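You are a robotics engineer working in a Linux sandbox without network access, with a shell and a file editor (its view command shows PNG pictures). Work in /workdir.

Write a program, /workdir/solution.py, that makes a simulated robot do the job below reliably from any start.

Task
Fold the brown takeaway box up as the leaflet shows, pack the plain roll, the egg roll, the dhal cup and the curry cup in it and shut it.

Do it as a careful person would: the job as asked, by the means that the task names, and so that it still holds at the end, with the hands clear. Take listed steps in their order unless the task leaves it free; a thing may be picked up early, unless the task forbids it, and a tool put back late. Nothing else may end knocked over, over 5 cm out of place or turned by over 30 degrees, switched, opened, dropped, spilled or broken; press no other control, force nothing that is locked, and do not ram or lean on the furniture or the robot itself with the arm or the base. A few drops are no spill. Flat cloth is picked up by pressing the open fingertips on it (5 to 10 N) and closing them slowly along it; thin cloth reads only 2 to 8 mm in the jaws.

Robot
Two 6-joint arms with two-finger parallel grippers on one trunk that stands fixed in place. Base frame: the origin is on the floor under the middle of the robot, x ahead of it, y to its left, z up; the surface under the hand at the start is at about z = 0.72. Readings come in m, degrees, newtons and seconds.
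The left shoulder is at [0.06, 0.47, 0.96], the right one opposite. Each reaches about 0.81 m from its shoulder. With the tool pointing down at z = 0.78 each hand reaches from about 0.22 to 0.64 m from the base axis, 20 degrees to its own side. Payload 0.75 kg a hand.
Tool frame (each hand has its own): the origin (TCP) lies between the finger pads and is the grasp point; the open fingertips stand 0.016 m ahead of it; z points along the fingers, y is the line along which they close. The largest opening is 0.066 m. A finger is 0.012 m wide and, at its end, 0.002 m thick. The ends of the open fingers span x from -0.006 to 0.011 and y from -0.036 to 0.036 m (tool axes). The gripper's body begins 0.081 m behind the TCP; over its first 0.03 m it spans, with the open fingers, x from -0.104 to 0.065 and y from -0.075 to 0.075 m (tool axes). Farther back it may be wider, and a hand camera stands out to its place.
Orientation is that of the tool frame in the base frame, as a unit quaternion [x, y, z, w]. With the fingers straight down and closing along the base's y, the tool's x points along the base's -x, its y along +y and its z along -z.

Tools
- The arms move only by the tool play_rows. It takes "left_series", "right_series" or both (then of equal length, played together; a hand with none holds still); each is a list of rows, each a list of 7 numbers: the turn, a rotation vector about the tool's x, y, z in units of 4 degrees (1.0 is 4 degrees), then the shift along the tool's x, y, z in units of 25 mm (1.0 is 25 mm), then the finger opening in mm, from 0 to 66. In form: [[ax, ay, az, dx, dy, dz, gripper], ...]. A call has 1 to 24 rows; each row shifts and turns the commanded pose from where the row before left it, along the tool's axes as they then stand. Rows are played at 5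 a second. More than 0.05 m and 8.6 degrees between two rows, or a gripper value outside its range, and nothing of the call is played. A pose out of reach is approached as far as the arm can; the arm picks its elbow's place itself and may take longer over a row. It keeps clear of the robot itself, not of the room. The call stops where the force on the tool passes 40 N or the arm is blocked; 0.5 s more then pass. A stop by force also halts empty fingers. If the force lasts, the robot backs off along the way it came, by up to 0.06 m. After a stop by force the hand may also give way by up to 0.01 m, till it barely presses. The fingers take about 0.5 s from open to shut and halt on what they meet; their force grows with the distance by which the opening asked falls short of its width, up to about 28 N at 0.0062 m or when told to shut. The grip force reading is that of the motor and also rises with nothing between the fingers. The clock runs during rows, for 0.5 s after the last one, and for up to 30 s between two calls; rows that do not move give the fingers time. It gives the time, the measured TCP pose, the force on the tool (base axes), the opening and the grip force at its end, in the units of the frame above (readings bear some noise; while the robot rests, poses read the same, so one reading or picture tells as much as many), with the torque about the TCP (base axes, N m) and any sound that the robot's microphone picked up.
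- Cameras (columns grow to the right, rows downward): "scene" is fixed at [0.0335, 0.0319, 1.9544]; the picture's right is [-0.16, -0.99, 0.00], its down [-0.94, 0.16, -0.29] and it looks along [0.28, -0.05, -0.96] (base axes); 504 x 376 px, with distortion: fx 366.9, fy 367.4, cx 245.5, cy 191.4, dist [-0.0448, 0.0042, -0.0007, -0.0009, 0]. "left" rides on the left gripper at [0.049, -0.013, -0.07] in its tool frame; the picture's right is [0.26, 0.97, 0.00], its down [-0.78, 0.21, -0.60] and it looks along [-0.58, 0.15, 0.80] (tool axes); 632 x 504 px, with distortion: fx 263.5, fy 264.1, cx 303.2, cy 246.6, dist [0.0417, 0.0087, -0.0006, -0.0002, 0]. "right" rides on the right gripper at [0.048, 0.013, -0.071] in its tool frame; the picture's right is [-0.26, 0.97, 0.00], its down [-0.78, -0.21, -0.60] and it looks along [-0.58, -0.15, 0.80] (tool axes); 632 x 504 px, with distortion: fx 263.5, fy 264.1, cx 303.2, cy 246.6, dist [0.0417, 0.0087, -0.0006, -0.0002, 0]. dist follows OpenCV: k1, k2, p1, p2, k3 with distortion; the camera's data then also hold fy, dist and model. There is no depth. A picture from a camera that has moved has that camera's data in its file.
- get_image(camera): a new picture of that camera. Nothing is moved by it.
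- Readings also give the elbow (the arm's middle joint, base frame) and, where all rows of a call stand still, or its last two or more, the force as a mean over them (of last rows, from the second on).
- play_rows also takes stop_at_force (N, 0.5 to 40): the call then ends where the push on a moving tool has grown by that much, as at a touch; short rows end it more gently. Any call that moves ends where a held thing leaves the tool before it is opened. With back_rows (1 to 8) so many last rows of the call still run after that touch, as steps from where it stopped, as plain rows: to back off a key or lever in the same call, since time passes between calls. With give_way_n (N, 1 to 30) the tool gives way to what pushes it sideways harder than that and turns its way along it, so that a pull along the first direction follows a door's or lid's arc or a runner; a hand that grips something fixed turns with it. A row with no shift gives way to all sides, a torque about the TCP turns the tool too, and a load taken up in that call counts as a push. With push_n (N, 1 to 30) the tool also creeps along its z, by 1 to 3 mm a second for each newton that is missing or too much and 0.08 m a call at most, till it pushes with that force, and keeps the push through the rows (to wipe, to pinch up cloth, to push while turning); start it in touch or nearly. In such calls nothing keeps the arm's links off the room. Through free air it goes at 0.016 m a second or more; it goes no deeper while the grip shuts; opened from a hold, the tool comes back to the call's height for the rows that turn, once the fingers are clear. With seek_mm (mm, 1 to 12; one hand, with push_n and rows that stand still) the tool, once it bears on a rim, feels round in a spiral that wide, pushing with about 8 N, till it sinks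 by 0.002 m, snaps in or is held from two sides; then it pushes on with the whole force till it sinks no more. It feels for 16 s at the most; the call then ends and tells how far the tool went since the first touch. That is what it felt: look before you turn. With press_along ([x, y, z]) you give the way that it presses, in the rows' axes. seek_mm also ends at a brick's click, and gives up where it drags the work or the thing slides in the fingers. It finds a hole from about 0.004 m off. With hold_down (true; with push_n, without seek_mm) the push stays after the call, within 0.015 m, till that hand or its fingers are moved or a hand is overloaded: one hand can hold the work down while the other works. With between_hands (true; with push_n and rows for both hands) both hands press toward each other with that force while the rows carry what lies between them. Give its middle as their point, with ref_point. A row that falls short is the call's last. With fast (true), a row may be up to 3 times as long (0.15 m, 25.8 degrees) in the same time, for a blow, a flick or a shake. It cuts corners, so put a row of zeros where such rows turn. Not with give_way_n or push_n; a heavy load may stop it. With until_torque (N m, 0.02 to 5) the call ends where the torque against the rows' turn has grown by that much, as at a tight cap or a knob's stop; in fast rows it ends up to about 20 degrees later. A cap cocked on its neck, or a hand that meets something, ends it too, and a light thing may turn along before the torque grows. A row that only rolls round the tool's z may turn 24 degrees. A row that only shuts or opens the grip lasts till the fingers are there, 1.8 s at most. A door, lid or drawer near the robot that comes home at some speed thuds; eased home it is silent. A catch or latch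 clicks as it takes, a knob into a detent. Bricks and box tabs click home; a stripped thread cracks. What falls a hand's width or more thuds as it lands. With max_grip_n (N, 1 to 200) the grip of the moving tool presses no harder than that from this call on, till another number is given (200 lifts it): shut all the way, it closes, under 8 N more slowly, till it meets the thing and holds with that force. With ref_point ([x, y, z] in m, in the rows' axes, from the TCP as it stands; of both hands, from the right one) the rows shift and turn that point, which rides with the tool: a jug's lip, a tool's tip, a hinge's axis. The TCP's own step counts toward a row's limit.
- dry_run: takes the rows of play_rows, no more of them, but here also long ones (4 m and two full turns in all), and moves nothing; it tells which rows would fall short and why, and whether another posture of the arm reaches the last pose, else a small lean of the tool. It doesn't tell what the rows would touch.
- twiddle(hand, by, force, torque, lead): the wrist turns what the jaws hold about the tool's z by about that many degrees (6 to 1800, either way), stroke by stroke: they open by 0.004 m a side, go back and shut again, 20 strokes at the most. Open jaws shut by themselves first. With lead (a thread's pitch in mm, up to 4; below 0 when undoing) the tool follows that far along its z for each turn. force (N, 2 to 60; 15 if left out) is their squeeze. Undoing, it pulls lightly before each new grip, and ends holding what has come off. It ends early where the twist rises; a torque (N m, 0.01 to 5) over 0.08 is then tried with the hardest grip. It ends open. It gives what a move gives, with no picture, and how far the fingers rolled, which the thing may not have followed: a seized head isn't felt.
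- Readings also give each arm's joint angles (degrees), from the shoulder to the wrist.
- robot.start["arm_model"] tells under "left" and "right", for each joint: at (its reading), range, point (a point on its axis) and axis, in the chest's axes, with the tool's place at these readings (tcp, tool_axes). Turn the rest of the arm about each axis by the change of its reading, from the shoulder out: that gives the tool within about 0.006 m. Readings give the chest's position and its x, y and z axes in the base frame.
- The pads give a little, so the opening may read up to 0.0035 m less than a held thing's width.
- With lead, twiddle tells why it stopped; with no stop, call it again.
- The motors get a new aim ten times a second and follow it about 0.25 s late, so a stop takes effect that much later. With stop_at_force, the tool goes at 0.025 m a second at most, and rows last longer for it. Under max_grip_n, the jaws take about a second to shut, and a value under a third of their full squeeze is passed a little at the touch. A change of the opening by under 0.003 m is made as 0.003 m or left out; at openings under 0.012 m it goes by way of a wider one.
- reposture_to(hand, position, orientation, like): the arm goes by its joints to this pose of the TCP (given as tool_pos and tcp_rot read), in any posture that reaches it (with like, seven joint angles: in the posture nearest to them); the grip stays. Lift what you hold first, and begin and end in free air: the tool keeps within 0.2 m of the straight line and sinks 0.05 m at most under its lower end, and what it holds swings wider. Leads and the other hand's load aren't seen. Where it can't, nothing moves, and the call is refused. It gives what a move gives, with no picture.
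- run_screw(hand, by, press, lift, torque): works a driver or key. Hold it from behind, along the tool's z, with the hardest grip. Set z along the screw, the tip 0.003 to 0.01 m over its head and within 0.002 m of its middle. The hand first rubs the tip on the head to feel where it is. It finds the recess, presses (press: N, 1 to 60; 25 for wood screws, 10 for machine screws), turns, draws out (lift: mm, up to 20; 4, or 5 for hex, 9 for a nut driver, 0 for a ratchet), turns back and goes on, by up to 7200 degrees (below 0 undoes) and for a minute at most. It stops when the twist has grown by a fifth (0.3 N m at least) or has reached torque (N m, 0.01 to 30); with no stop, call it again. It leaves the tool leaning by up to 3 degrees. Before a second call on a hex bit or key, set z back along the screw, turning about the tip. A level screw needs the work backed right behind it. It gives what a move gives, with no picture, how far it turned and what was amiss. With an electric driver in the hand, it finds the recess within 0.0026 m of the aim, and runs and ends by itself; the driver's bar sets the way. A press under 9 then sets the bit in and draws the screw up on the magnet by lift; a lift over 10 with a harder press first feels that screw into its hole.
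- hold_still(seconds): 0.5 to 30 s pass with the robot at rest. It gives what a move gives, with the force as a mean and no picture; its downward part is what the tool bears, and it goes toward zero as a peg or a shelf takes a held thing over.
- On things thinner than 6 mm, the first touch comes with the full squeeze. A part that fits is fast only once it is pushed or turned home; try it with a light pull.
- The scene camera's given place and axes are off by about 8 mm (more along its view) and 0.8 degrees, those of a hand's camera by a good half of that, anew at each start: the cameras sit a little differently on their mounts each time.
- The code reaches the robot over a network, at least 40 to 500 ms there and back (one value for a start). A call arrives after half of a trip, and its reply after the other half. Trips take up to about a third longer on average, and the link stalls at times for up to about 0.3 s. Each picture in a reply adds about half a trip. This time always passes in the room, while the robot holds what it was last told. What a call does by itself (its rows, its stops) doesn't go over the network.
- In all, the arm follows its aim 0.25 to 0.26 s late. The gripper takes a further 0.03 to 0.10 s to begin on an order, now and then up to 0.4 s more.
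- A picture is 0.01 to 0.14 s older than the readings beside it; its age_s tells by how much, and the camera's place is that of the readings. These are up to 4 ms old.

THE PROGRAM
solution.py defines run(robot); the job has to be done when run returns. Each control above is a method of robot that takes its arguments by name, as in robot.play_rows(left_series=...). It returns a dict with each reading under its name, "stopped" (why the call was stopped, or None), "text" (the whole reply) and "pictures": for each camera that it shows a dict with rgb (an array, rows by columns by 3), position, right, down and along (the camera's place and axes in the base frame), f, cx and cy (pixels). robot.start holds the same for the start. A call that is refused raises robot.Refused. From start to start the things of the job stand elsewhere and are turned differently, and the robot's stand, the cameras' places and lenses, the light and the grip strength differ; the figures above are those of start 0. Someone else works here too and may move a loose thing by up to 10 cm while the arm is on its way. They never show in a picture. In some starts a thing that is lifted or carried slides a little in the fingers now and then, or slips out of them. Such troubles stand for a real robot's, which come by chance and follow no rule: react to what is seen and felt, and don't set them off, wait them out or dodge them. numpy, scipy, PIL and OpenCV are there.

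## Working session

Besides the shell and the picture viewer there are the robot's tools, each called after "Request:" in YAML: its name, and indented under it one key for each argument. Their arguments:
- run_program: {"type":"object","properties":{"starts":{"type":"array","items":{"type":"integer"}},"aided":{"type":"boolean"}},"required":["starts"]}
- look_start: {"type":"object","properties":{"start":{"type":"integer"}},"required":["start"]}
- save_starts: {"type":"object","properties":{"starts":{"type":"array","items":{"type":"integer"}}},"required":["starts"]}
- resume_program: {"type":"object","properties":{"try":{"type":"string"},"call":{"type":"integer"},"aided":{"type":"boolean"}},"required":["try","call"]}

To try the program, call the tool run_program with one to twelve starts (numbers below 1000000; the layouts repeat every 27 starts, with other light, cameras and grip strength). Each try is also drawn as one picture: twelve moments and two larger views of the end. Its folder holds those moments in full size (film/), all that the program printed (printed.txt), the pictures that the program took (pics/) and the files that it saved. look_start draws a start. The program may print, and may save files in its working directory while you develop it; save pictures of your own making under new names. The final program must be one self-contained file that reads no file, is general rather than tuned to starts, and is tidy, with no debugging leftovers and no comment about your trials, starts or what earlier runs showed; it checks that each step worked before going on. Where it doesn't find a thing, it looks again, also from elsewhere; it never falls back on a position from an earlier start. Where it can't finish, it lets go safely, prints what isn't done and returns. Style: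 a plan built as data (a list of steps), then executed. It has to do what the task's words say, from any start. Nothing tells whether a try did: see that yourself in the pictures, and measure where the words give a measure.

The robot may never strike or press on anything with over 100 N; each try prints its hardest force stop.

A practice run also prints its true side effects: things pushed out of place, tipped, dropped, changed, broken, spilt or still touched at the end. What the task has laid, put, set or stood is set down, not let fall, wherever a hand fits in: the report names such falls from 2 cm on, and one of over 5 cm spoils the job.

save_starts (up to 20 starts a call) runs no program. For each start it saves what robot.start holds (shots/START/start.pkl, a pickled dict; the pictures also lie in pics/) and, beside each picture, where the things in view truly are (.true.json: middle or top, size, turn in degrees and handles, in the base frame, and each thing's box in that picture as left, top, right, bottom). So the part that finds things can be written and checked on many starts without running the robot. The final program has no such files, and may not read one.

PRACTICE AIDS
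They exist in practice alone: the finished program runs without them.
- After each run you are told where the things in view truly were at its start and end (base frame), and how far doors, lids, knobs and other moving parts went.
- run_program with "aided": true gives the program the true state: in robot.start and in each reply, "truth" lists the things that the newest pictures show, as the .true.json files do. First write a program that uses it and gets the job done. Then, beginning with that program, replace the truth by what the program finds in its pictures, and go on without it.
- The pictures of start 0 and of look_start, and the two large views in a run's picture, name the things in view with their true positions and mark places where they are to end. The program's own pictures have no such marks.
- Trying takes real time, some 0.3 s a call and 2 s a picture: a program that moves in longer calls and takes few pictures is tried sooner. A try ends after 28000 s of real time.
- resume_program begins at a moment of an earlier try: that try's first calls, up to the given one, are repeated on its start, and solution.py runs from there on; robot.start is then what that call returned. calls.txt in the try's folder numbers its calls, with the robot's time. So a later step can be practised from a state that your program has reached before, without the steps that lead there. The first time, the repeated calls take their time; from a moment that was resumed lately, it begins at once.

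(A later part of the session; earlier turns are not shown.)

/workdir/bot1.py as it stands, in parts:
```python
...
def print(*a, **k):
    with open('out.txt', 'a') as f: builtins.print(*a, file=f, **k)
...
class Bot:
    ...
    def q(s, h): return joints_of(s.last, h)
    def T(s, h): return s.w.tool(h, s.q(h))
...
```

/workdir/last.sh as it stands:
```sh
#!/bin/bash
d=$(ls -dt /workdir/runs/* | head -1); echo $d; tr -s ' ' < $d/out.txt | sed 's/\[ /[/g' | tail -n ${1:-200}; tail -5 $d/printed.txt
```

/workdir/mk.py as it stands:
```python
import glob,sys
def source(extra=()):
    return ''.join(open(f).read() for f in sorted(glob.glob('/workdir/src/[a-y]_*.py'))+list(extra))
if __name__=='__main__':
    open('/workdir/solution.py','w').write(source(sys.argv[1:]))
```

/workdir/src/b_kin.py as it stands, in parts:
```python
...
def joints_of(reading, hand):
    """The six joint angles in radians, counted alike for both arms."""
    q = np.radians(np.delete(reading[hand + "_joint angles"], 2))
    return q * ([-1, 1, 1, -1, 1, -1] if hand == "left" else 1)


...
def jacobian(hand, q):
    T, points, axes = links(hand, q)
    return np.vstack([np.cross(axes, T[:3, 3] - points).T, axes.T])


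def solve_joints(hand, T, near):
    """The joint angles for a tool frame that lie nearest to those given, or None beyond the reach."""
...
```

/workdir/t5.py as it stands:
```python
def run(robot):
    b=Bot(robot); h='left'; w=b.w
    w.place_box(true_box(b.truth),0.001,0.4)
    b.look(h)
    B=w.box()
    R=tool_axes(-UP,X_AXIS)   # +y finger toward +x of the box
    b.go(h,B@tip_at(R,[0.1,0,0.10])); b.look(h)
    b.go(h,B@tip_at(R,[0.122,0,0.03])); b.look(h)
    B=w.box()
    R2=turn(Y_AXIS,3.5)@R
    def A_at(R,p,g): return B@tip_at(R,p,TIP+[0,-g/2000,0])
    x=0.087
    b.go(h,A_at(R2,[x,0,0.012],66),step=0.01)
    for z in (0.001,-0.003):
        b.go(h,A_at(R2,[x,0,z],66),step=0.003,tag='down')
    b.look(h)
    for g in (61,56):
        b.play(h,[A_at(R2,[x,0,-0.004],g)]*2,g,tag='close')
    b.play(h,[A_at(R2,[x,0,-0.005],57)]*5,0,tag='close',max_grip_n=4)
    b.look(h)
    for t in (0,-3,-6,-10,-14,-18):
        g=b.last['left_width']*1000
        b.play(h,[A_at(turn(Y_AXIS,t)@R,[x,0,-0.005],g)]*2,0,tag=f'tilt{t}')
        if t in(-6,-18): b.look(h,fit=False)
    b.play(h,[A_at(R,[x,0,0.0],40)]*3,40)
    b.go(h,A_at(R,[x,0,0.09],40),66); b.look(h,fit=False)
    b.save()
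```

Request:
run_program:
  starts: [0]
  aided: true

```text
start 0: the program crashed; ended at 26 s after 22 calls; force stops 0; side effects: order box right side is still touched; picture: runs/008_start0/film.png
truly, at the start (base frame, m): brown takeaway box middle [0.371, 0.312, 0.721], turned 9.0 degrees; plain roll middle [0.619, 0.075, 0.733], turned 6.0 degrees; brown takeaway box inside top [0.371, 0.314, 0.723], turned 9.0 degrees; egg roll middle [0.47, -0.033, 0.733], turned -77.0 degrees; dhal cup middle [0.456, 0.054, 0.734], turned -112.0 degrees; curry cup middle [0.315, 0.034, 0.734], turned -126.0 degrees; brown takeaway box back wall middle [0.354, 0.419, 0.721], turned to -0.0 degrees (shut 90.0, open 0.0); brown takeaway box right back ear middle [0.476, 0.438, 0.721], turned to 0.0 degrees (shut 90.0, open 0.0); brown takeaway box right side middle [0.493, 0.332, 0.721], turned to 0.0 degrees (shut 90.0, open 0.0); brown takeaway box left back ear middle [0.233, 0.399, 0.721], turned to 0.0 degrees (shut 90.0, open 0.0); brown takeaway box left side middle [0.25, 0.293, 0.721], turned to -0.0 degrees (shut 90.0, open 0.0); brown takeaway box lid middle [0.338, 0.521, 0.721], turned to -0.0 degrees (shut 90.0, open 0.0); brown takeaway box front wall middle [0.388, 0.205, 0.721], turned to -0.0 degrees (shut 90.0, open 0.0); brown takeaway box right lid wing middle [0.448, 0.542, 0.721], turned to 0.0 degrees (shut 90.0, open 0.0); brown takeaway box wall top middle [0.393, 0.176, 0.721], turned to -0.0 degrees (shut 90.0, open 0.0); brown takeaway box right front ear middle [0.51, 0.226, 0.721], turned to -0.0 degrees (shut 90.0, open 0.0)
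truly, at the end (base frame, m): brown takeaway box middle [0.363, 0.313, 0.721], turned 8.0 degrees; plain roll middle [0.619, 0.075, 0.733], turned 6.0 degrees; brown takeaway box inside top [0.363, 0.315, 0.723], turned 8.0 degrees; egg roll middle [0.47, -0.033, 0.733], turned -77.0 degrees; dhal cup middle [0.456, 0.054, 0.734], turned -112.0 degrees; curry cup middle [0.315, 0.034, 0.734], turned -126.0 degrees; brown takeaway box right side middle [0.485, 0.33, 0.722], turned to 0.0 degrees (shut 90.0, open 0.0); brown takeaway box right front ear middle [0.5, 0.224, 0.722], turned to 0.0 degrees (shut 90.0, open 0.0); brown takeaway box right back ear middle [0.47, 0.437, 0.722], turned to 0.0 degrees (shut 90.0, open 0.0); brown takeaway box front wall middle [0.378, 0.206, 0.722], turned to 0.0 degrees (shut 90.0, open 0.0); brown takeaway box back wall middle [0.348, 0.42, 0.721], turned to 0.0 degrees (shut 90.0, open 0.0); brown takeaway box wall top middle [0.382, 0.176, 0.722], turned to -0.0 degrees (shut 90.0, open 0.0); brown takeaway box inner wall middle [0.386, 0.147, 0.722], turned to 0.0 degrees (shut 90.0, open 0.0); brown takeaway box left side middle [0.241, 0.296, 0.722], turned to -0.0 degrees (shut 90.0, open 0.0); brown takeaway box right lid wing middle [0.444, 0.541, 0.722], turned to 0.0 degrees (shut 90.0, open 0.0); brown takeaway box lid middle [0.333, 0.522, 0.722], turned to -0.0 degrees (shut 90.0, open 0.0)
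truly, parts that move: brown takeaway box back wall turns from 90 (shut) to 0 (open) degrees: -0 at the start, -0 to -0 on the way, 0 at the end; brown takeaway box right back ear turns from 90 (shut) to 0 (open) degrees: 0 at the start, 0 to 0 on the way, 0 at the end; brown takeaway box right side turns from 90 (shut) to 0 (open) degrees: 0 at the start, 0 to 3.9 on the way, 0 at the end; brown takeaway box left back ear turns from 90 (shut) to 0 (open) degrees: 0 at the start, 0 to 0 on the way, 0 at the end; brown takeaway box left side turns from 90 (shut) to 0 (open) degrees: -0 at the start, -0 to -0 on the way, -0 at the end; brown takeaway box lid turns from 90 (shut) to 0 (open) degrees: -0 at the start, -0 to -0 on the way, -0 at the end; brown takeaway box front wall turns from 90 (shut) to 0 (open) degrees: -0 at the start, -0 to -0 on the way, 0 at the end; brown takeaway box right lid wing turns from 90 (shut) to 0 (open) degrees: 0 at the start, 0 to 0 on the way, 0 at the end
Traceback (most recent call last):
  File "solution.py", line 558, in run
    b.play(h,[A_at(R,[x,0,0.0],40)]*3,40)
    ~~~~~~^^^^^^^^^^^^^^^^^^^^^^^^^^^^^^^
  File "solution.py", line 523, in play
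    s.last = s.r.play_rows(**{h + '_series': rows}, **kw); s.cmd[h] = A; s.grip[h] = g; s.aim[h] = q; s.way[h] = way
             ~~~~~~~~~~~~~^^^^^^^^^^^^^^^^^^^^^^^^^^^^^^^
Refused: row 1 steps farther than a row can; nothing moved
```

```bash
cd /workdir; ./last.sh 20
```

```text
/workdir/runs/008_start0
#2 l aim [100. 0. 100.] err [-1.9 0.2 0.3] [0.1 0.4 -0.2] F [-4.4 2.3 1.1] w 0.066 0.1 box=[0.371, 0.312, 0.721],9.0,tilt0
 #3 look left match 0.82 box [0.3702 0.3123] 9.1 | TRUE box=[0.371, 0.312, 0.721],9.0,tilt0
#4 l aim [122.5 -0.4 29.7] err [-2.2 3.4 0.9] [0.1 0.2 0.2] F [-4.2 2.1 2. ] w 0.066 0.0 box=[0.371, 0.312, 0.721],9.0,tilt0
 #5 look left match 0.97 box [0.3701 0.3123] 9.1 | TRUE box=[0.371, 0.312, 0.721],9.0,tilt0
#6 l aim [119.9 0. 10. ] err [-1.9 1.7 -0.5] [0.3 0.2 0. ] F [-6.7 2.4 1.8] w 0.066 0.1 box=[0.371, 0.312, 0.721],9.0,tilt0
#7 down l aim [119.9 -0. -1. ] err [1. 0.5 1. ] [-0.1 0.3 -0.1] F [-5.1 2. 4. ] w 0.0658 0.1 box=[0.371, 0.312, 0.721],9.0,tilt0
#8 down l aim [119.9 -0. -5. ] err [1.7 1. 4.6] [-0.1 0.3 -0. ] F [-7. 3.2 8.8] w 0.0651 0.0 box=[0.371, 0.312, 0.721],9.0,tilt0
 #9 look left match 0.97 box [0.3699 0.3124] 9.1 | TRUE box=[0.371, 0.312, 0.721],9.0,tilt0
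#10 close l aim [117.6 -0.2 -6. ] err [5.7 0.7 6.1] [-0.6 -0.9 0.1] F [6. -1.9 9.2] w 0.0609 0.1 box=[0.371, 0.312, 0.721],9.0,tilt0
#11 close l aim [115.2 -0.2 -5.8] err [6.2 0.6 6. ] [-0.4 -0.9 0.2] F [5.9 -1.1 2.9] w 0.0565 1.6 box=[0.371, 0.312, 0.721],9.0,tilt0
#12 close l aim [115.6 -0.2 -6.8] err [5.7 0.8 7. ] [-0.2 -0.7 0.5] F [-2.9 3.5 10.9] w 0.0537 2.8 box=[0.369, 0.312, 0.721],9.0,tilt0
 #13 look left match 0.97 box [0.3697 0.3125] 9.2 | TRUE box=[0.369, 0.312, 0.721],9.0,tilt0
#14 tilt0 l aim [114.2 -0.3 -5.3] err [6.8 0.5 7. ] [-0.4 -0.9 0.4] F [6.9 -2.2 3.9] w 0.0535 3.1 RS=4 box=[0.369, 0.312, 0.721],9.0,tilt0
#15 tilt-3 l aim [114.1 -0.3 -3.9] err [2.2 0.4 6.5] [-0. -0.7 -0.1] F [2.6 0.2 6.5] w 0.0403 0.9 RS=1 box=[0.37, 0.312, 0.721],9.0,tilt0
#16 tilt-6 l aim [107.4 -0.3 -3.2] err [3. -0.5 5.6] [-0.1 -0.8 -0.2] F [2.8 -1.3 3.6] w 0.0187 0.5 box=[0.372, 0.312, 0.721],9.0,tilt0
 #17 look left match 0.00 box [0.3697 0.3125] 9.2 | TRUE box=[0.374, 0.312, 0.721],9.0,tilt0
#18 tilt-10 l aim [96.6 -0.3 -3.7] err [4.2 0.2 5.6] [-0.2 -1. 0.2] F [5.7 -2.4 1. ] w 0.0 19.3 box=[0.369, 0.313, 0.721],9.0,tilt0
#19 tilt-14 l aim [87.4 -0.3 -5.3] err [6.8 0.3 7.2] [-0.4 -0.8 -0. ] F [6.3 -2.3 2.5] w 0.0 19.6 box=[0.363, 0.313, 0.721],8.0,tilt0
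#20 tilt-18 l aim [87.4 -0.3 -5.3] err [5.6 0.5 6.8] [-0.3 -1. -0.1] F [5.9 -0.5 3. ] w 0.0 18.6 box=[0.363, 0.313, 0.721],8.0,tilt0
 #21 look left match 0.00 box [0.3697 0.3125] 9.2 | TRUE box=[0.363, 0.313, 0.721],8.0,tilt0
    return self._answer()
           ~~~~~~~~~~~~^^
Refused: row 1 steps farther than a row can; nothing moved
```

```bash
cd /workdir; cat > an4.py <<'E'
from dev import *
import glob
np.set_printoptions(precision=2,suppress=True,linewidth=220)
for runs in (['005_start0','007_start0'],['005_start6','006_start6']):
    X=[];Y=[]
    for d in runs:
        for e in pickle.load(open(f'runs/{d}/log.pkl','rb')):
            if e['kind']!='move': continue
            r=e['r']; q=joints_of(r,'left'); qc=solve_joints('left',e['cmd']['left'],q)
            if abs(q[4])<0.5: continue
            tau=jacobian('left',q).T@np.r_[r['left_force'],r['left_wrist_torque']]
            X.append(q-qc);Y.append(tau)
    X=np.array(X);Y=np.array(Y)
    for j in range(6):
        a,c=np.polyfit(Y[:,j],X[:,j],1); print(j,'k',1/a,'bias deg',np.degrees(c).round(2),'res deg',np.degrees(np.std(X[:,j]-a*Y[:,j]-c)).round(2),'tau range',np.percentile(Y[:,j],[0,15,85,100]))
E
python3 an4.py
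```

```text
0 k 101.36100773119527 bias deg -0.08 res deg 0.33 tau range [-0.65 -0.36  0.57  1.06]
1 k 468.43612662948 bias deg 0.1 res deg 0.53 tau range [-3.99 -2.54  0.37  1.47]
2 k 228.6956861414229 bias deg -0.35 res deg 0.26 tau range [-3.68 -1.67  1.66  2.35]
3 k -2112.241855557875 bias deg 0.07 res deg 0.51 tau range [-0.31 -0.17  0.18  0.42]
4 k 1778.3481799767817 bias deg 0.13 res deg 0.33 tau range [-1.34 -1.01  1.08  1.7 ]
5 k 8.856124966907831 bias deg -0.04 res deg 0.39 tau range [-0.11 -0.08  0.08  0.12]
0 k 225.45107390724354 bias deg -0.01 res deg 0.32 tau range [-0.69 -0.25  0.4   1.85]
1 k -610.5192222528924 bias deg 0.32 res deg 0.59 tau range [-1.06 -0.05  0.66  1.3 ]
2 k 278.8754764163144 bias deg -0.35 res deg 0.25 tau range [-2.27 -1.89  2.14  2.83]
3 k 130.0045398581244 bias deg -0.31 res deg 0.28 tau range [-0.62 -0.24  0.26  0.46]
4 k -3781.771105183674 bias deg 0.03 res deg 0.27 tau range [-1.59 -1.24  1.27  2.33]
5 k 18.274169697609867 bias deg 0.21 res deg 0.26 tau range [-0.14 -0.1   0.1   0.16]
```

```bash
cd /workdir && ls && wc -l src/*.py bot1.py t5.py mk.py dev.py
```

```text
an1.pkl
an1.py
an2.py
an3.py
an4.py
bot0.py
bot1.py
dev.py
fitfinger.py
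last.sh
lib0.py
mk.py
montage.py
mounts.pkl
pics
pics.py
runs
shots
solution.py
src
start0
t1.py
t2.py
t3.py
t4.py
t5.py
trk0.py
v
  118 src/a_base.py
   69 src/b_kin.py
   55 src/c_blank.py
   96 src/d_track.py
  127 src/e_world.py
   68 bot1.py
   27 t5.py
    5 mk.py
   28 dev.py
  593 total
```

```bash
cd /workdir && cat src/a_base.py src/b_kin.py src/c_blank.py
```

```text
import cv2
import numpy as np
from scipy.spatial.transform import Rotation

HANDS = ("left", "right")
UP = np.array([0.0, 0.0, 1.0])


# ---------------------------------------------------------------- frames

def unit(v):
    v = np.asarray(v, float)
    return v / np.linalg.norm(v, axis=-1, keepdims=True)


def rotation(vector):
    return cv2.Rodrigues(np.asarray(vector, float))[0]


def turn(axis, degrees):
    return rotation(unit(axis) * np.radians(degrees))


def turn_vector(R):
    return Rotation.from_matrix(R).as_rotvec()


def frame(R=None, p=(0, 0, 0)):
    T = np.eye(4)
    if R is not None:
        T[:3, :3] = R
    T[:3, 3] = p
    return T


def inverse(T):
    return frame(T[:3, :3].T, -T[:3, :3].T @ T[:3, 3])


def apply(T, points):
    return np.asarray(points, float) @ T[:3, :3].T + T[:3, 3]


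def about(point, axis, degrees):
    """The motion that turns about a line."""
    R = turn(axis, degrees)
    return frame(R, np.asarray(point, float) - R @ np.asarray(point, float))


def nudge(six):
    """A small motion from a shift and a rotation vector."""
    return frame(rotation(six[3:6]), six[:3])


def gap(A, B):
    """Shift and rotation vector from frame A to frame B, in A's axes."""
    D = inverse(A) @ B
    return np.r_[D[:3, 3], turn_vector(D[:3, :3])]


def on_table(x, y, yaw, z=0.0):
    return frame(turn(UP, yaw), (x, y, z))


def yaw_of(T):
    return float(np.degrees(np.arctan2(T[1, 0], T[0, 0])))


# ---------------------------------------------------------------- pictures

class Picture:
    def __init__(self, data):
        self.rgb = np.asarray(data["rgb"])[:, :, :3].astype(np.float32)
        self.height, self.width = self.rgb.shape[:2]
        self.f = np.array([data["f"], data.get("fy", data["f"])], float)
        self.centre = np.array([data["cx"], data["cy"]], float)
        self.dist = np.asarray(data.get("dist", np.zeros(5)), float)
        u, _, vt = np.linalg.svd(np.c_[data["right"], data["down"], data["along"]])
        self.pose = frame(u @ vt, data["position"])
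        soft = cv2.GaussianBlur(self.rgb, (0, 0), 0.8)
        self.grey = soft.mean(axis=2)
        self.warmth = (soft[..., 0] - soft[..., 2]) / (soft[..., 0] + soft[..., 2] + 40)

    def project(self, points):
        """Pixels of points that are given in the camera's frame."""
        depth = np.maximum(points[..., 2], 1e-3)
        x, y = np.clip(points[..., 0] / depth, -3, 3), np.clip(points[..., 1] / depth, -3, 3)
        k1, k2, p1, p2 = self.dist[:4]
        r2 = x * x + y * y
        s = 1 + k1 * r2 + k2 * r2 * r2
        return np.stack([x * s + 2 * p1 * x * y + p2 * (r2 + 2 * x * x),
                         y * s + p1 * (r2 + 2 * y * y) + 2 * p2 * x * y], -1) * self.f + self.centre

    def rays(self, pixels):
        """Directions, in the camera's frame, in which pixels look."""
        K = np.array([[self.f[0], 0, self.centre[0]], [0, self.f[1], self.centre[1]], [0, 0, 1]])
        flat = cv2.undistortPoints(np.asarray(pixels, float).reshape(-1, 1, 2), K, self.dist)[:, 0]
        return np.c_[flat, np.ones(len(flat))]

    def inside(self, pixels, margin=2):
        return ((pixels[..., 0] > margin) & (pixels[..., 0] < self.width - 1 - margin)
                & (pixels[..., 1] > margin) & (pixels[..., 1] < self.height - 1 - margin))


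def sample(image, pixels):
    pixels = np.asarray(pixels, np.float32)
    flat = pixels.reshape(-1, pixels.shape[-2], 2)
    values = cv2.remap(image, flat[..., 0], flat[..., 1], cv2.INTER_LINEAR, borderMode=cv2.BORDER_REPLICATE)
    return values.reshape(pixels.shape[:-1] + image.shape[2:])


def peak(scores, steps):
    """Place and height of the highest score of each row, between the samples."""
    rows = np.arange(len(scores))
    k = np.clip(scores.argmax(axis=1), 1, scores.shape[1] - 2)
    a, b, c = scores[rows, k - 1], scores[rows, k], scores[rows, k + 1]
    shift = np.clip(0.5 * (a - c) / np.minimum(a - 2 * b + c, -1e-9), -1, 1)
    return steps[k] + shift * (steps[1] - steps[0]), b


# ---------------------------------------------------------------- the arms' geometry

SHOULDERS = {"left": np.array([0.06, 0.47, 0.96]), "right": np.array([0.06, -0.47, 0.96])}
UPPER_ARM, FOREARM, HAND_LENGTH = np.array([0.06, 0.0, 0.3]), 0.3, 0.2
JOINT_RANGES = np.radians([[-175, 175], [-104, 70], [2, 178], [-175, 175], [-105, 126], [-175, 175]])
HAND_TO_TOOL = np.array([[0.0, 0, 1], [0, 1, 0], [-1, 0, 0]])
X_AXIS, Y_AXIS = np.eye(3)[:2]


def joints_of(reading, hand):
    """The six joint angles in radians, counted alike for both arms."""
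    q = np.radians(np.delete(reading[hand + "_joint angles"], 2))
    return q * ([-1, 1, 1, -1, 1, -1] if hand == "left" else 1)


def links(hand, q):
    """The tool's frame, and a point and the direction of each joint's axis."""
    steps = [(SHOULDERS[hand], UP, q[0]), (np.zeros(3), Y_AXIS, q[1]), (UPPER_ARM, Y_AXIS, q[2] - np.pi / 2),
             (FOREARM * X_AXIS, X_AXIS, q[3]), (np.zeros(3), Y_AXIS, q[4]), (np.zeros(3), X_AXIS, q[5])]
    R, p, points, axes = np.eye(3), np.zeros(3), [], []
    for offset, axis, angle in steps:
        p = p + R @ offset
        points.append(p)
        axes.append(R @ axis)
        R = R @ rotation(axis * angle)
    return frame(R @ HAND_TO_TOOL, p + R[:, 0] * HAND_LENGTH), np.array(points), np.array(axes)


def jacobian(hand, q):
    T, points, axes = links(hand, q)
    return np.vstack([np.cross(axes, T[:3, 3] - points).T, axes.T])


def solve_joints(hand, T, near):
    """The joint angles for a tool frame that lie nearest to those given, or None beyond the reach."""
    wrist = T[:3, 3] - HAND_LENGTH * T[:3, 2] - SHOULDERS[hand]
    out, upper = np.hypot(wrist[0], wrist[1]), np.linalg.norm(UPPER_ARM)
    span = np.hypot(out, wrist[2])
    if not 0.05 < span < upper + FOREARM - 1e-4:
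        return None
    at_shoulder = np.arccos((upper ** 2 + span ** 2 - FOREARM ** 2) / (2 * upper * span))
    at_elbow = np.arccos((upper ** 2 + FOREARM ** 2 - span ** 2) / (2 * upper * FOREARM))
    lean = np.arctan2(UPPER_ARM[0], UPPER_ARM[2])
    swing = np.arctan2(wrist[1], wrist[0])
    shoulder = np.pi / 2 - np.arctan2(wrist[2], out) - at_shoulder - lean
    elbow = np.pi - at_elbow + lean
    W = (rotation(UP * swing) @ rotation(Y_AXIS * (shoulder + elbow - np.pi / 2))).T @ T[:3, :3] @ HAND_TO_TOOL.T
    options = []
    for sign in (1, -1):
        q = np.array([swing, shoulder, elbow, np.arctan2(sign * W[1, 0], -sign * W[2, 0]),
                      sign * np.arccos(np.clip(W[0, 0], -1, 1)), np.arctan2(sign * W[0, 1], sign * W[0, 2])])
        options.append(near + (q - near + np.pi) % (2 * np.pi) - np.pi)
    return min(options, key=lambda q: np.abs(q - near).sum())


def joint_room(q):
    """Degrees left to the nearest joint limit."""
    if q is None:
        return -180.0
    return float(np.degrees(np.minimum(q - JOINT_RANGES[:, 0], JOINT_RANGES[:, 1] - q).min()))


def tool_axes(along, across):
    """The tool's axes from the direction of the fingers and, roughly, that of its y."""
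    z = unit(along)
    y = unit(np.asarray(across, float) - z * (z @ across))
    return np.c_[np.cross(y, z), y, z]


# ---------------------------------------------------------------- the box

# The box's frame lies in the middle of its floor, halfway through the card: x toward the right side,
# y toward the lid, z up. Outlines are those of the flat blank, in mm, anticlockwise, each beginning
# with its crease.
CARD = 0.003
HALF_WIDTH, HALF_DEPTH, WALL = 0.0965, 0.0815, 0.0533


def mirrored(outline):
    return [(-x, y) for x, y in outline[1::-1] + outline[:1:-1]]


SIDE = [(96.5, 81.5), (96.5, -81.5), (100, -78.2), (148, -78.2), (149.8, -78.2), (149.8, 78.2), (148, 78.2), (100, 78.2)]
FRONT_EAR = [(148, -78.2), (99.7, -78.2), (99.7, -137), (138, -137), (148, -119)]
BACK_EAR = [(99.7, 78.2), (148, 78.2), (148, 119), (138, 137), (99.7, 137)]
WING = [(92, 280), (92, 141), (106, 146), (116, 153.5), (124, 163), (131, 175), (137, 189), (137, 263)]
PANELS = {
    "floor": (None, [(-96.5, -81.5), (96.5, -81.5), (96.5, 81.5), (-96.5, 81.5)]),
    "right side": ("floor", SIDE),
    "left side": ("floor", mirrored(SIDE)),
    "right front ear": ("right side", FRONT_EAR),
    "left front ear": ("left side", mirrored(FRONT_EAR)),
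    "right back ear": ("right side", BACK_EAR),
    "left back ear": ("left side", mirrored(BACK_EAR)),
    "front wall": ("floor", [(98, -81.5), (-98, -81.5), (-98, -134.8), (98, -134.8)]),
    "wall top": ("front wall", [(94, -134.8), (-94, -134.8), (-94, -141.5), (94, -141.5)]),
    "inner wall": ("wall top", [(94, -141.5), (-94, -141.5), (-92, -191.5), (-70, -191.5), (-69, -194), (-37, -194),
                                (-36, -191.5), (36, -191.5), (37, -194), (69, -194), (70, -191.5), (92, -191.5)]),
    "back wall": ("floor", [(-98, 81.5), (98, 81.5), (98, 134.8), (-98, 134.8)]),
    "lid": ("back wall", [(-92, 134.8), (92, 134.8), (92, 287.6), (-92, 287.6)]),
    "right lid wing": ("lid", WING),
    "left lid wing": ("lid", mirrored(WING)),
    "lid flap": ("lid", [(-87, 287.6), (87, 287.6), (75, 332), (-75, 332)]),
}
OUTLINES = {name: np.c_[np.array(outline) / 1000, np.zeros(len(outline))] for name, (_, outline) in PANELS.items()}
CREASES = list(PANELS)[1:]
SLOTS = [np.array([(x0, -72.8, 0), (x1, -72.8, 0), (x1, -77.2, 0), (x0, -77.2, 0)]) / 1000
         for x0, x1 in ((34.7, 71.3), (-71.3, -34.7))]


def crease(name):
    """A point of a panel's crease and the axis about which it folds up, on the flat blank."""
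    a, b = OUTLINES[name][:2]
    return (a + b) / 2, unit(b - a)


def panel_frames(angles):
    """For each panel, the motion from the flat blank to where it is at these fold angles."""
    frames = {"floor": np.eye(4)}
    for name in CREASES:
        frames[name] = frames[PANELS[name][0]] @ about(*crease(name), angles.get(name, 0.0))
    return frames
```

```bash
cd /workdir && cat src/d_track.py src/e_world.py
```

```text
# ---------------------------------------------------------------- the fingers in a hand's own picture

TIP = np.array([0.0038, 0.0, 0.016])  # middle of the fingertips' ends in the tool's frame
MOUNT_DOUBT = np.r_[0.003, 0.003, 0.0055, np.radians([0.3, 0.3, 0.3])]


def finger_edges(opening):
    """Points on the fingers' outline as their own camera sees it, and the outline's direction there."""
    points, ways = [], []
    for side in (-1, 1):
        corners = np.array([(-0.0168, 0.004, -0.03), (-0.0012, -0.0001, 0.016), (0.0088, -0.0001, 0.016),
                            (0.0088, 0.0014, 0.016), (0.0137, 0.0117, -0.008)])
        corners[:, 1] = side * (corners[:, 1] + opening / 2)
        for a, b, shares in ((0, 1, np.linspace(0.05, 0.95, 14)), (1, 2, np.linspace(0.2, 0.8, 6)),
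                             (3, 4, np.linspace(0.1, 0.95, 10))):
            points += [corners[a] + (corners[b] - corners[a]) * share for share in shares]
            ways += [unit(corners[b] - corners[a]) * side] * len(shares)
    return np.array(points), np.array(ways)


def find_mount(picture, mount, opening):
    """The camera's true frame on the tool, from the open fingers, and the misfit in pixels."""
    points, ways = finger_edges(opening)
    six = np.zeros(6)

    def pixels(six, points=points):
        return picture.project(apply(inverse(mount @ nudge(six)), points))

    for reach in (40, 25, 10, 4, 3):
        at = pixels(six)
        across = unit(pixels(six, points + ways * 1e-4) - at)[:, ::-1] * (1, -1)
        steps = np.arange(-reach, reach + 0.1, 0.5)
        shade = sample(np.minimum(picture.grey, 100) if reach > 5 else picture.grey,
                       at[:, None] + across[:, None] * steps[:, None])
        offset, strength = peak(np.gradient(shade, axis=1), steps)
        found = at + across * offset[:, None]
        for _ in range(3):
            miss = ((pixels(six) - found) * across).sum(axis=1)
            J = np.stack([((pixels(six + step) - pixels(six)) * across).sum(axis=1) / 1e-6
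                          for step in np.eye(6) * 1e-6], axis=1)
            weight = (strength > 3) / (1 + (5 * miss / reach) ** 2) / (0.75 if reach < 5 else 12)
            six = six - np.linalg.solve(J.T @ (J * weight[:, None]) + np.diag(MOUNT_DOUBT ** -2),
                                        J.T @ (weight * miss) + six / MOUNT_DOUBT ** 2)
    return mount @ nudge(six), float(np.mean(np.minimum(np.abs(miss), 3)))


# ---------------------------------------------------------------- the box in a picture

def edge_samples(spacing=0.005):
    """Points along the blank's free edges: panel, place, direction of the edge and the way out of the card."""
    names = list(PANELS)
    rows = []
    for index, name in enumerate(names):
        loops = [OUTLINES[name]] + (SLOTS if name == "floor" else [])
        for loop in loops:
            for a, b in zip(loop, np.roll(loop, -1, axis=0)):
                length = np.linalg.norm(b - a)
                if length < 0.008:
                    continue
                way = (b - a) / length
                count = int(round(length / spacing))
                for share in (np.arange(count) + 0.5) / count:
                    rows.append([index, *(a + (b - a) * share), *way, way[1], -way[0], 0.0])
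    rows = np.array(rows)
    beyond = rows[:, 1:3] + rows[:, 7:9] * 0.004
    free = ~np.any([covers(name, beyond) for name in names], axis=0)
    return rows[free, 0].astype(int), rows[free, 1:4], rows[free, 4:7], rows[free, 7:10]


def covers(name, points):
    """Which points of the flat blank lie on this panel."""
    def within(loop):
        a, b = loop[:, None, :2], np.roll(loop, -1, axis=0)[:, None, :2]
        spans = (a[..., 1] > points[:, 1]) != (b[..., 1] > points[:, 1])
        rise = np.where(b[..., 1] == a[..., 1], 1, b[..., 1] - a[..., 1])
        cross = a[..., 0] + (points[:, 1] - a[..., 1]) * (b[..., 0] - a[..., 0]) / rise
        return (spans & (points[:, 0] < cross)).sum(axis=0) % 2 == 1
    on = within(OUTLINES[name])
    return on & ~within(SLOTS[0]) & ~within(SLOTS[1]) if name == "floor" else on


def first_hit(frames, eye, rays):
    """For rays from the eye, in the box's frame: how many of their lengths away the card is, and which panel."""
    depth, which = np.full(len(rays), np.inf), np.full(len(rays), -1)
    for index, name in enumerate(PANELS):
        back = inverse(frames[name])
        origin, ways = apply(back, eye), rays @ back[:3, :3].T
        t = -origin[2] / np.where(np.abs(ways[:, 2]) < 1e-9, 1e-9, ways[:, 2])
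        hit = (t > 0) & (t < depth) & covers(name, origin[:2] + ways[:, :2] * t[:, None])
        depth[hit], which[hit] = t[hit], index
    return depth, which


EDGE_PANEL, EDGE_POINT, EDGE_WAY, EDGE_OUT = edge_samples()


# ---------------------------------------------------------------- what is believed about the arms and the box

TABLE = 0.72
OFFSETS = {"left": slice(0, 6), "right": slice(6, 12), "scene": slice(12, 18)}
BOX, FOLDS, UNKNOWNS = slice(18, 24), slice(24, 24 + len(CREASES)), 24 + len(CREASES)
HANGS_ON = np.zeros((len(PANELS), len(CREASES)))
for _k, _name in enumerate(CREASES):
    HANGS_ON[_k + 1] = HANGS_ON[list(PANELS).index(PANELS[_name][0])]
    HANGS_ON[_k + 1, _k] = 1


class Belief:
    """A Kalman filter over the joints' true offsets, the scene camera's, the box's place and its fold angles."""

    def __init__(self):
        self.x = np.zeros(UNKNOWNS)
        joints = np.radians([2.0, 1.0, 1.0, 3.5, 2.5, 3.0])
        self.P = np.diag(np.r_[joints, joints, 0.006, 0.006, 0.01, np.radians([0.7] * 3),
                               0.02, 0.02, 0.001, 0.002, 0.002, 0.1, [0.002] * len(CREASES)] ** 2)
        self.mounts = {}

    def box(self, x=None):
        six = (self.x if x is None else x)[BOX]
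        return frame(rotation(UP * six[5]) @ rotation([six[3], six[4], 0]), six[:3] + UP * (TABLE + CARD / 2))

    def angles(self, x=None):
        return dict(zip(CREASES, np.degrees((self.x if x is None else x)[FOLDS])))

    def forget(self, index, value, doubt):
        self.P[index, :] = self.P[:, index] = 0
        self.x[index], self.P[index, index] = value, doubt ** 2

    def place_box(self, T, shift=0.01, degrees=3.0):
        for k, value, doubt in ((0, T[0, 3], shift), (1, T[1, 3], shift), (5, np.radians(yaw_of(T)), np.radians(degrees))):
            self.forget(BOX.start + k, value, doubt)

    def unsettle(self, shift=0.005, degrees=2.0):
        for k, doubt in ((0, shift), (1, shift), (5, np.radians(degrees))):
            self.P[BOX.start + k, BOX.start + k] += doubt ** 2

    def expect(self, name, degrees, doubt=10.0):
        self.forget(FOLDS.start + CREASES.index(name), np.radians(degrees), np.radians(doubt))

    def tool(self, hand, q, x=None):
        return links(hand, q + (self.x if x is None else x)[OFFSETS[hand]])[0]

    def eye(self, camera, picture, q, x=None):
        x = self.x if x is None else x
        if camera == "scene":
            return picture.pose @ nudge(x[OFFSETS[camera]])
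        return self.tool(camera, q, x) @ self.mounts[camera]

    def see_box(self, camera, picture, q=None, reaches=(30, 20, 10, 5, 3, 3), show=None):
        """Fits the box's outline to a picture. Returns the share of the outline that matches."""
        jitter = np.r_[[0.0007] * 3, [0.002] * 3] * (0.1 if camera == "scene" else 1)
        prior = np.zeros((UNKNOWNS + 6, UNKNOWNS + 6))
        prior[:UNKNOWNS, :UNKNOWNS] = np.linalg.inv(self.P)
        prior[UNKNOWNS:, UNKNOWNS:] = np.diag(jitter ** -2.0)
        x0 = np.r_[self.x, np.zeros(6)]
        x = x0.copy()
        rigid = np.r_[OFFSETS[camera], BOX, UNKNOWNS:UNKNOWNS + 6]
        dark = cv2.dilate((cv2.blur(picture.grey, (5, 5)) < 50).astype(np.uint8), np.ones((7, 7), np.uint8)).astype(np.float32)
        blurred = cv2.GaussianBlur(picture.warmth, (0, 0), 1.5)

        def view(x):
            return inverse(self.eye(camera, picture, q, x) @ nudge(x[UNKNOWNS:])) @ self.box(x)

        def posed(x):
            frames = panel_frames(self.angles(x))
            return frames, np.array([frames[name] for name in PANELS])[EDGE_PANEL]

        for reach in reaches:
            V, (frames, F) = view(x), posed(x)
            eye = inverse(V)[:3, 3]
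            way, out = (np.einsum("nij,nj->ni", F[:, :3, :3], v) for v in (EDGE_WAY, EDGE_OUT))
            middle = np.einsum("nij,nj->ni", F[:, :3, :3], EDGE_POINT) + F[:, :3, 3]
            aside = unit(np.cross(way, middle - eye))
            aside *= np.sign((aside * out).sum(axis=1))[:, None]
            flat = EDGE_POINT + UP * (np.sign((F[:, :3, 2] * aside).sum(axis=1)) * CARD / 2)[:, None]
            points = np.einsum("nij,nj->ni", F[:, :3, :3], flat) + F[:, :3, 3]
            at = picture.project(apply(V, points))
            across = unit(picture.project(apply(V, points + way * 1e-4)) - at + 1e-12)[:, ::-1] * (1, -1)
            across *= np.sign(((picture.project(apply(V, points + aside * 1e-4)) - at) * across).sum(axis=1))[:, None]
            distance = np.linalg.norm(points - eye, axis=1)
            use = (apply(V, points)[:, 2] > 0.03) & picture.inside(at, 4)
            use &= first_hit(frames, eye, points + aside * (distance * 0.006)[:, None] - eye)[1] < 0
            use &= (EDGE_PANEL != 0) | (reach < 6)
            steps = np.arange(-reach, reach + 0.1, 0.5)
            line = at[:, None] + across[:, None] * steps[:, None]
            hidden = sample(dark, line) > 0.01
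            score = -np.gradient(sample(blurred if reach > 6 else picture.warmth, line), axis=1)
            offset, strength = peak(score * ~hidden * picture.inside(line) * np.exp(-0.5 * (steps / reach) ** 2), steps)
            use &= ~hidden[:, len(steps) // 2]
            expected = int(use.sum())
            use &= strength > 0.004
            if use.sum() < 10:
                return 0.0
            found, across, flat, panel = (at + across * offset[:, None])[use], across[use], flat[use], EDGE_PANEL[use]
            for _ in range(3):
                V, (frames, F) = view(x), posed(x)
                points = np.einsum("nij,nj->ni", F[use, :3, :3], flat) + F[use, :3, 3]
                seen = apply(V, points)
                at = picture.project(seen)
                miss = ((at - found) * across).sum(axis=1)
                slope = np.stack([((picture.project(seen + step) - at) * across).sum(axis=1) / 1e-6
                                  for step in np.eye(3) * 1e-6], axis=1)
                J = np.zeros((len(miss), len(x)))
                for k in rigid:
                    J[:, k] = ((apply(view(x + 1e-6 * (np.arange(len(x)) == k)), points) - seen) * slope).sum(axis=1) / 1e-6
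                for k, name in enumerate(CREASES):
                    pivot, axis = crease(name)
                    swing = np.cross(frames[name][:3, :3] @ axis, points - apply(frames[name], pivot))
                    J[:, FOLDS.start + k] = (swing @ V[:3, :3].T * slope).sum(axis=1) * HANGS_ON[panel, k]
                scale = max(0.6, reach / 5)
                weight = 1 / (1 + (miss / scale) ** 2) / scale ** 2 / 4
                H = J.T @ (J * weight[:, None]) + prior
                x = x - np.linalg.solve(H, J.T @ (weight * miss) + prior @ (x - x0))
        if show:
            im = cv2.resize(picture.rgb[:, :, ::-1].astype(np.uint8), None, fx=2, fy=2, interpolation=cv2.INTER_CUBIC)
            for a, e in zip(at, miss):
                cv2.circle(im, tuple(np.round(a * 2 + .5).astype(int)), 2, (0, 200, 0) if abs(e) < 1 else (0, 0, 255), -1)
            cv2.imwrite(show, im)
        self.x, self.P = x[:UNKNOWNS], np.linalg.inv(H)[:UNKNOWNS, :UNKNOWNS]
        self.last_jitter = x[UNKNOWNS:]
        return float((np.abs(miss) < 1.2).sum() / expected)
```

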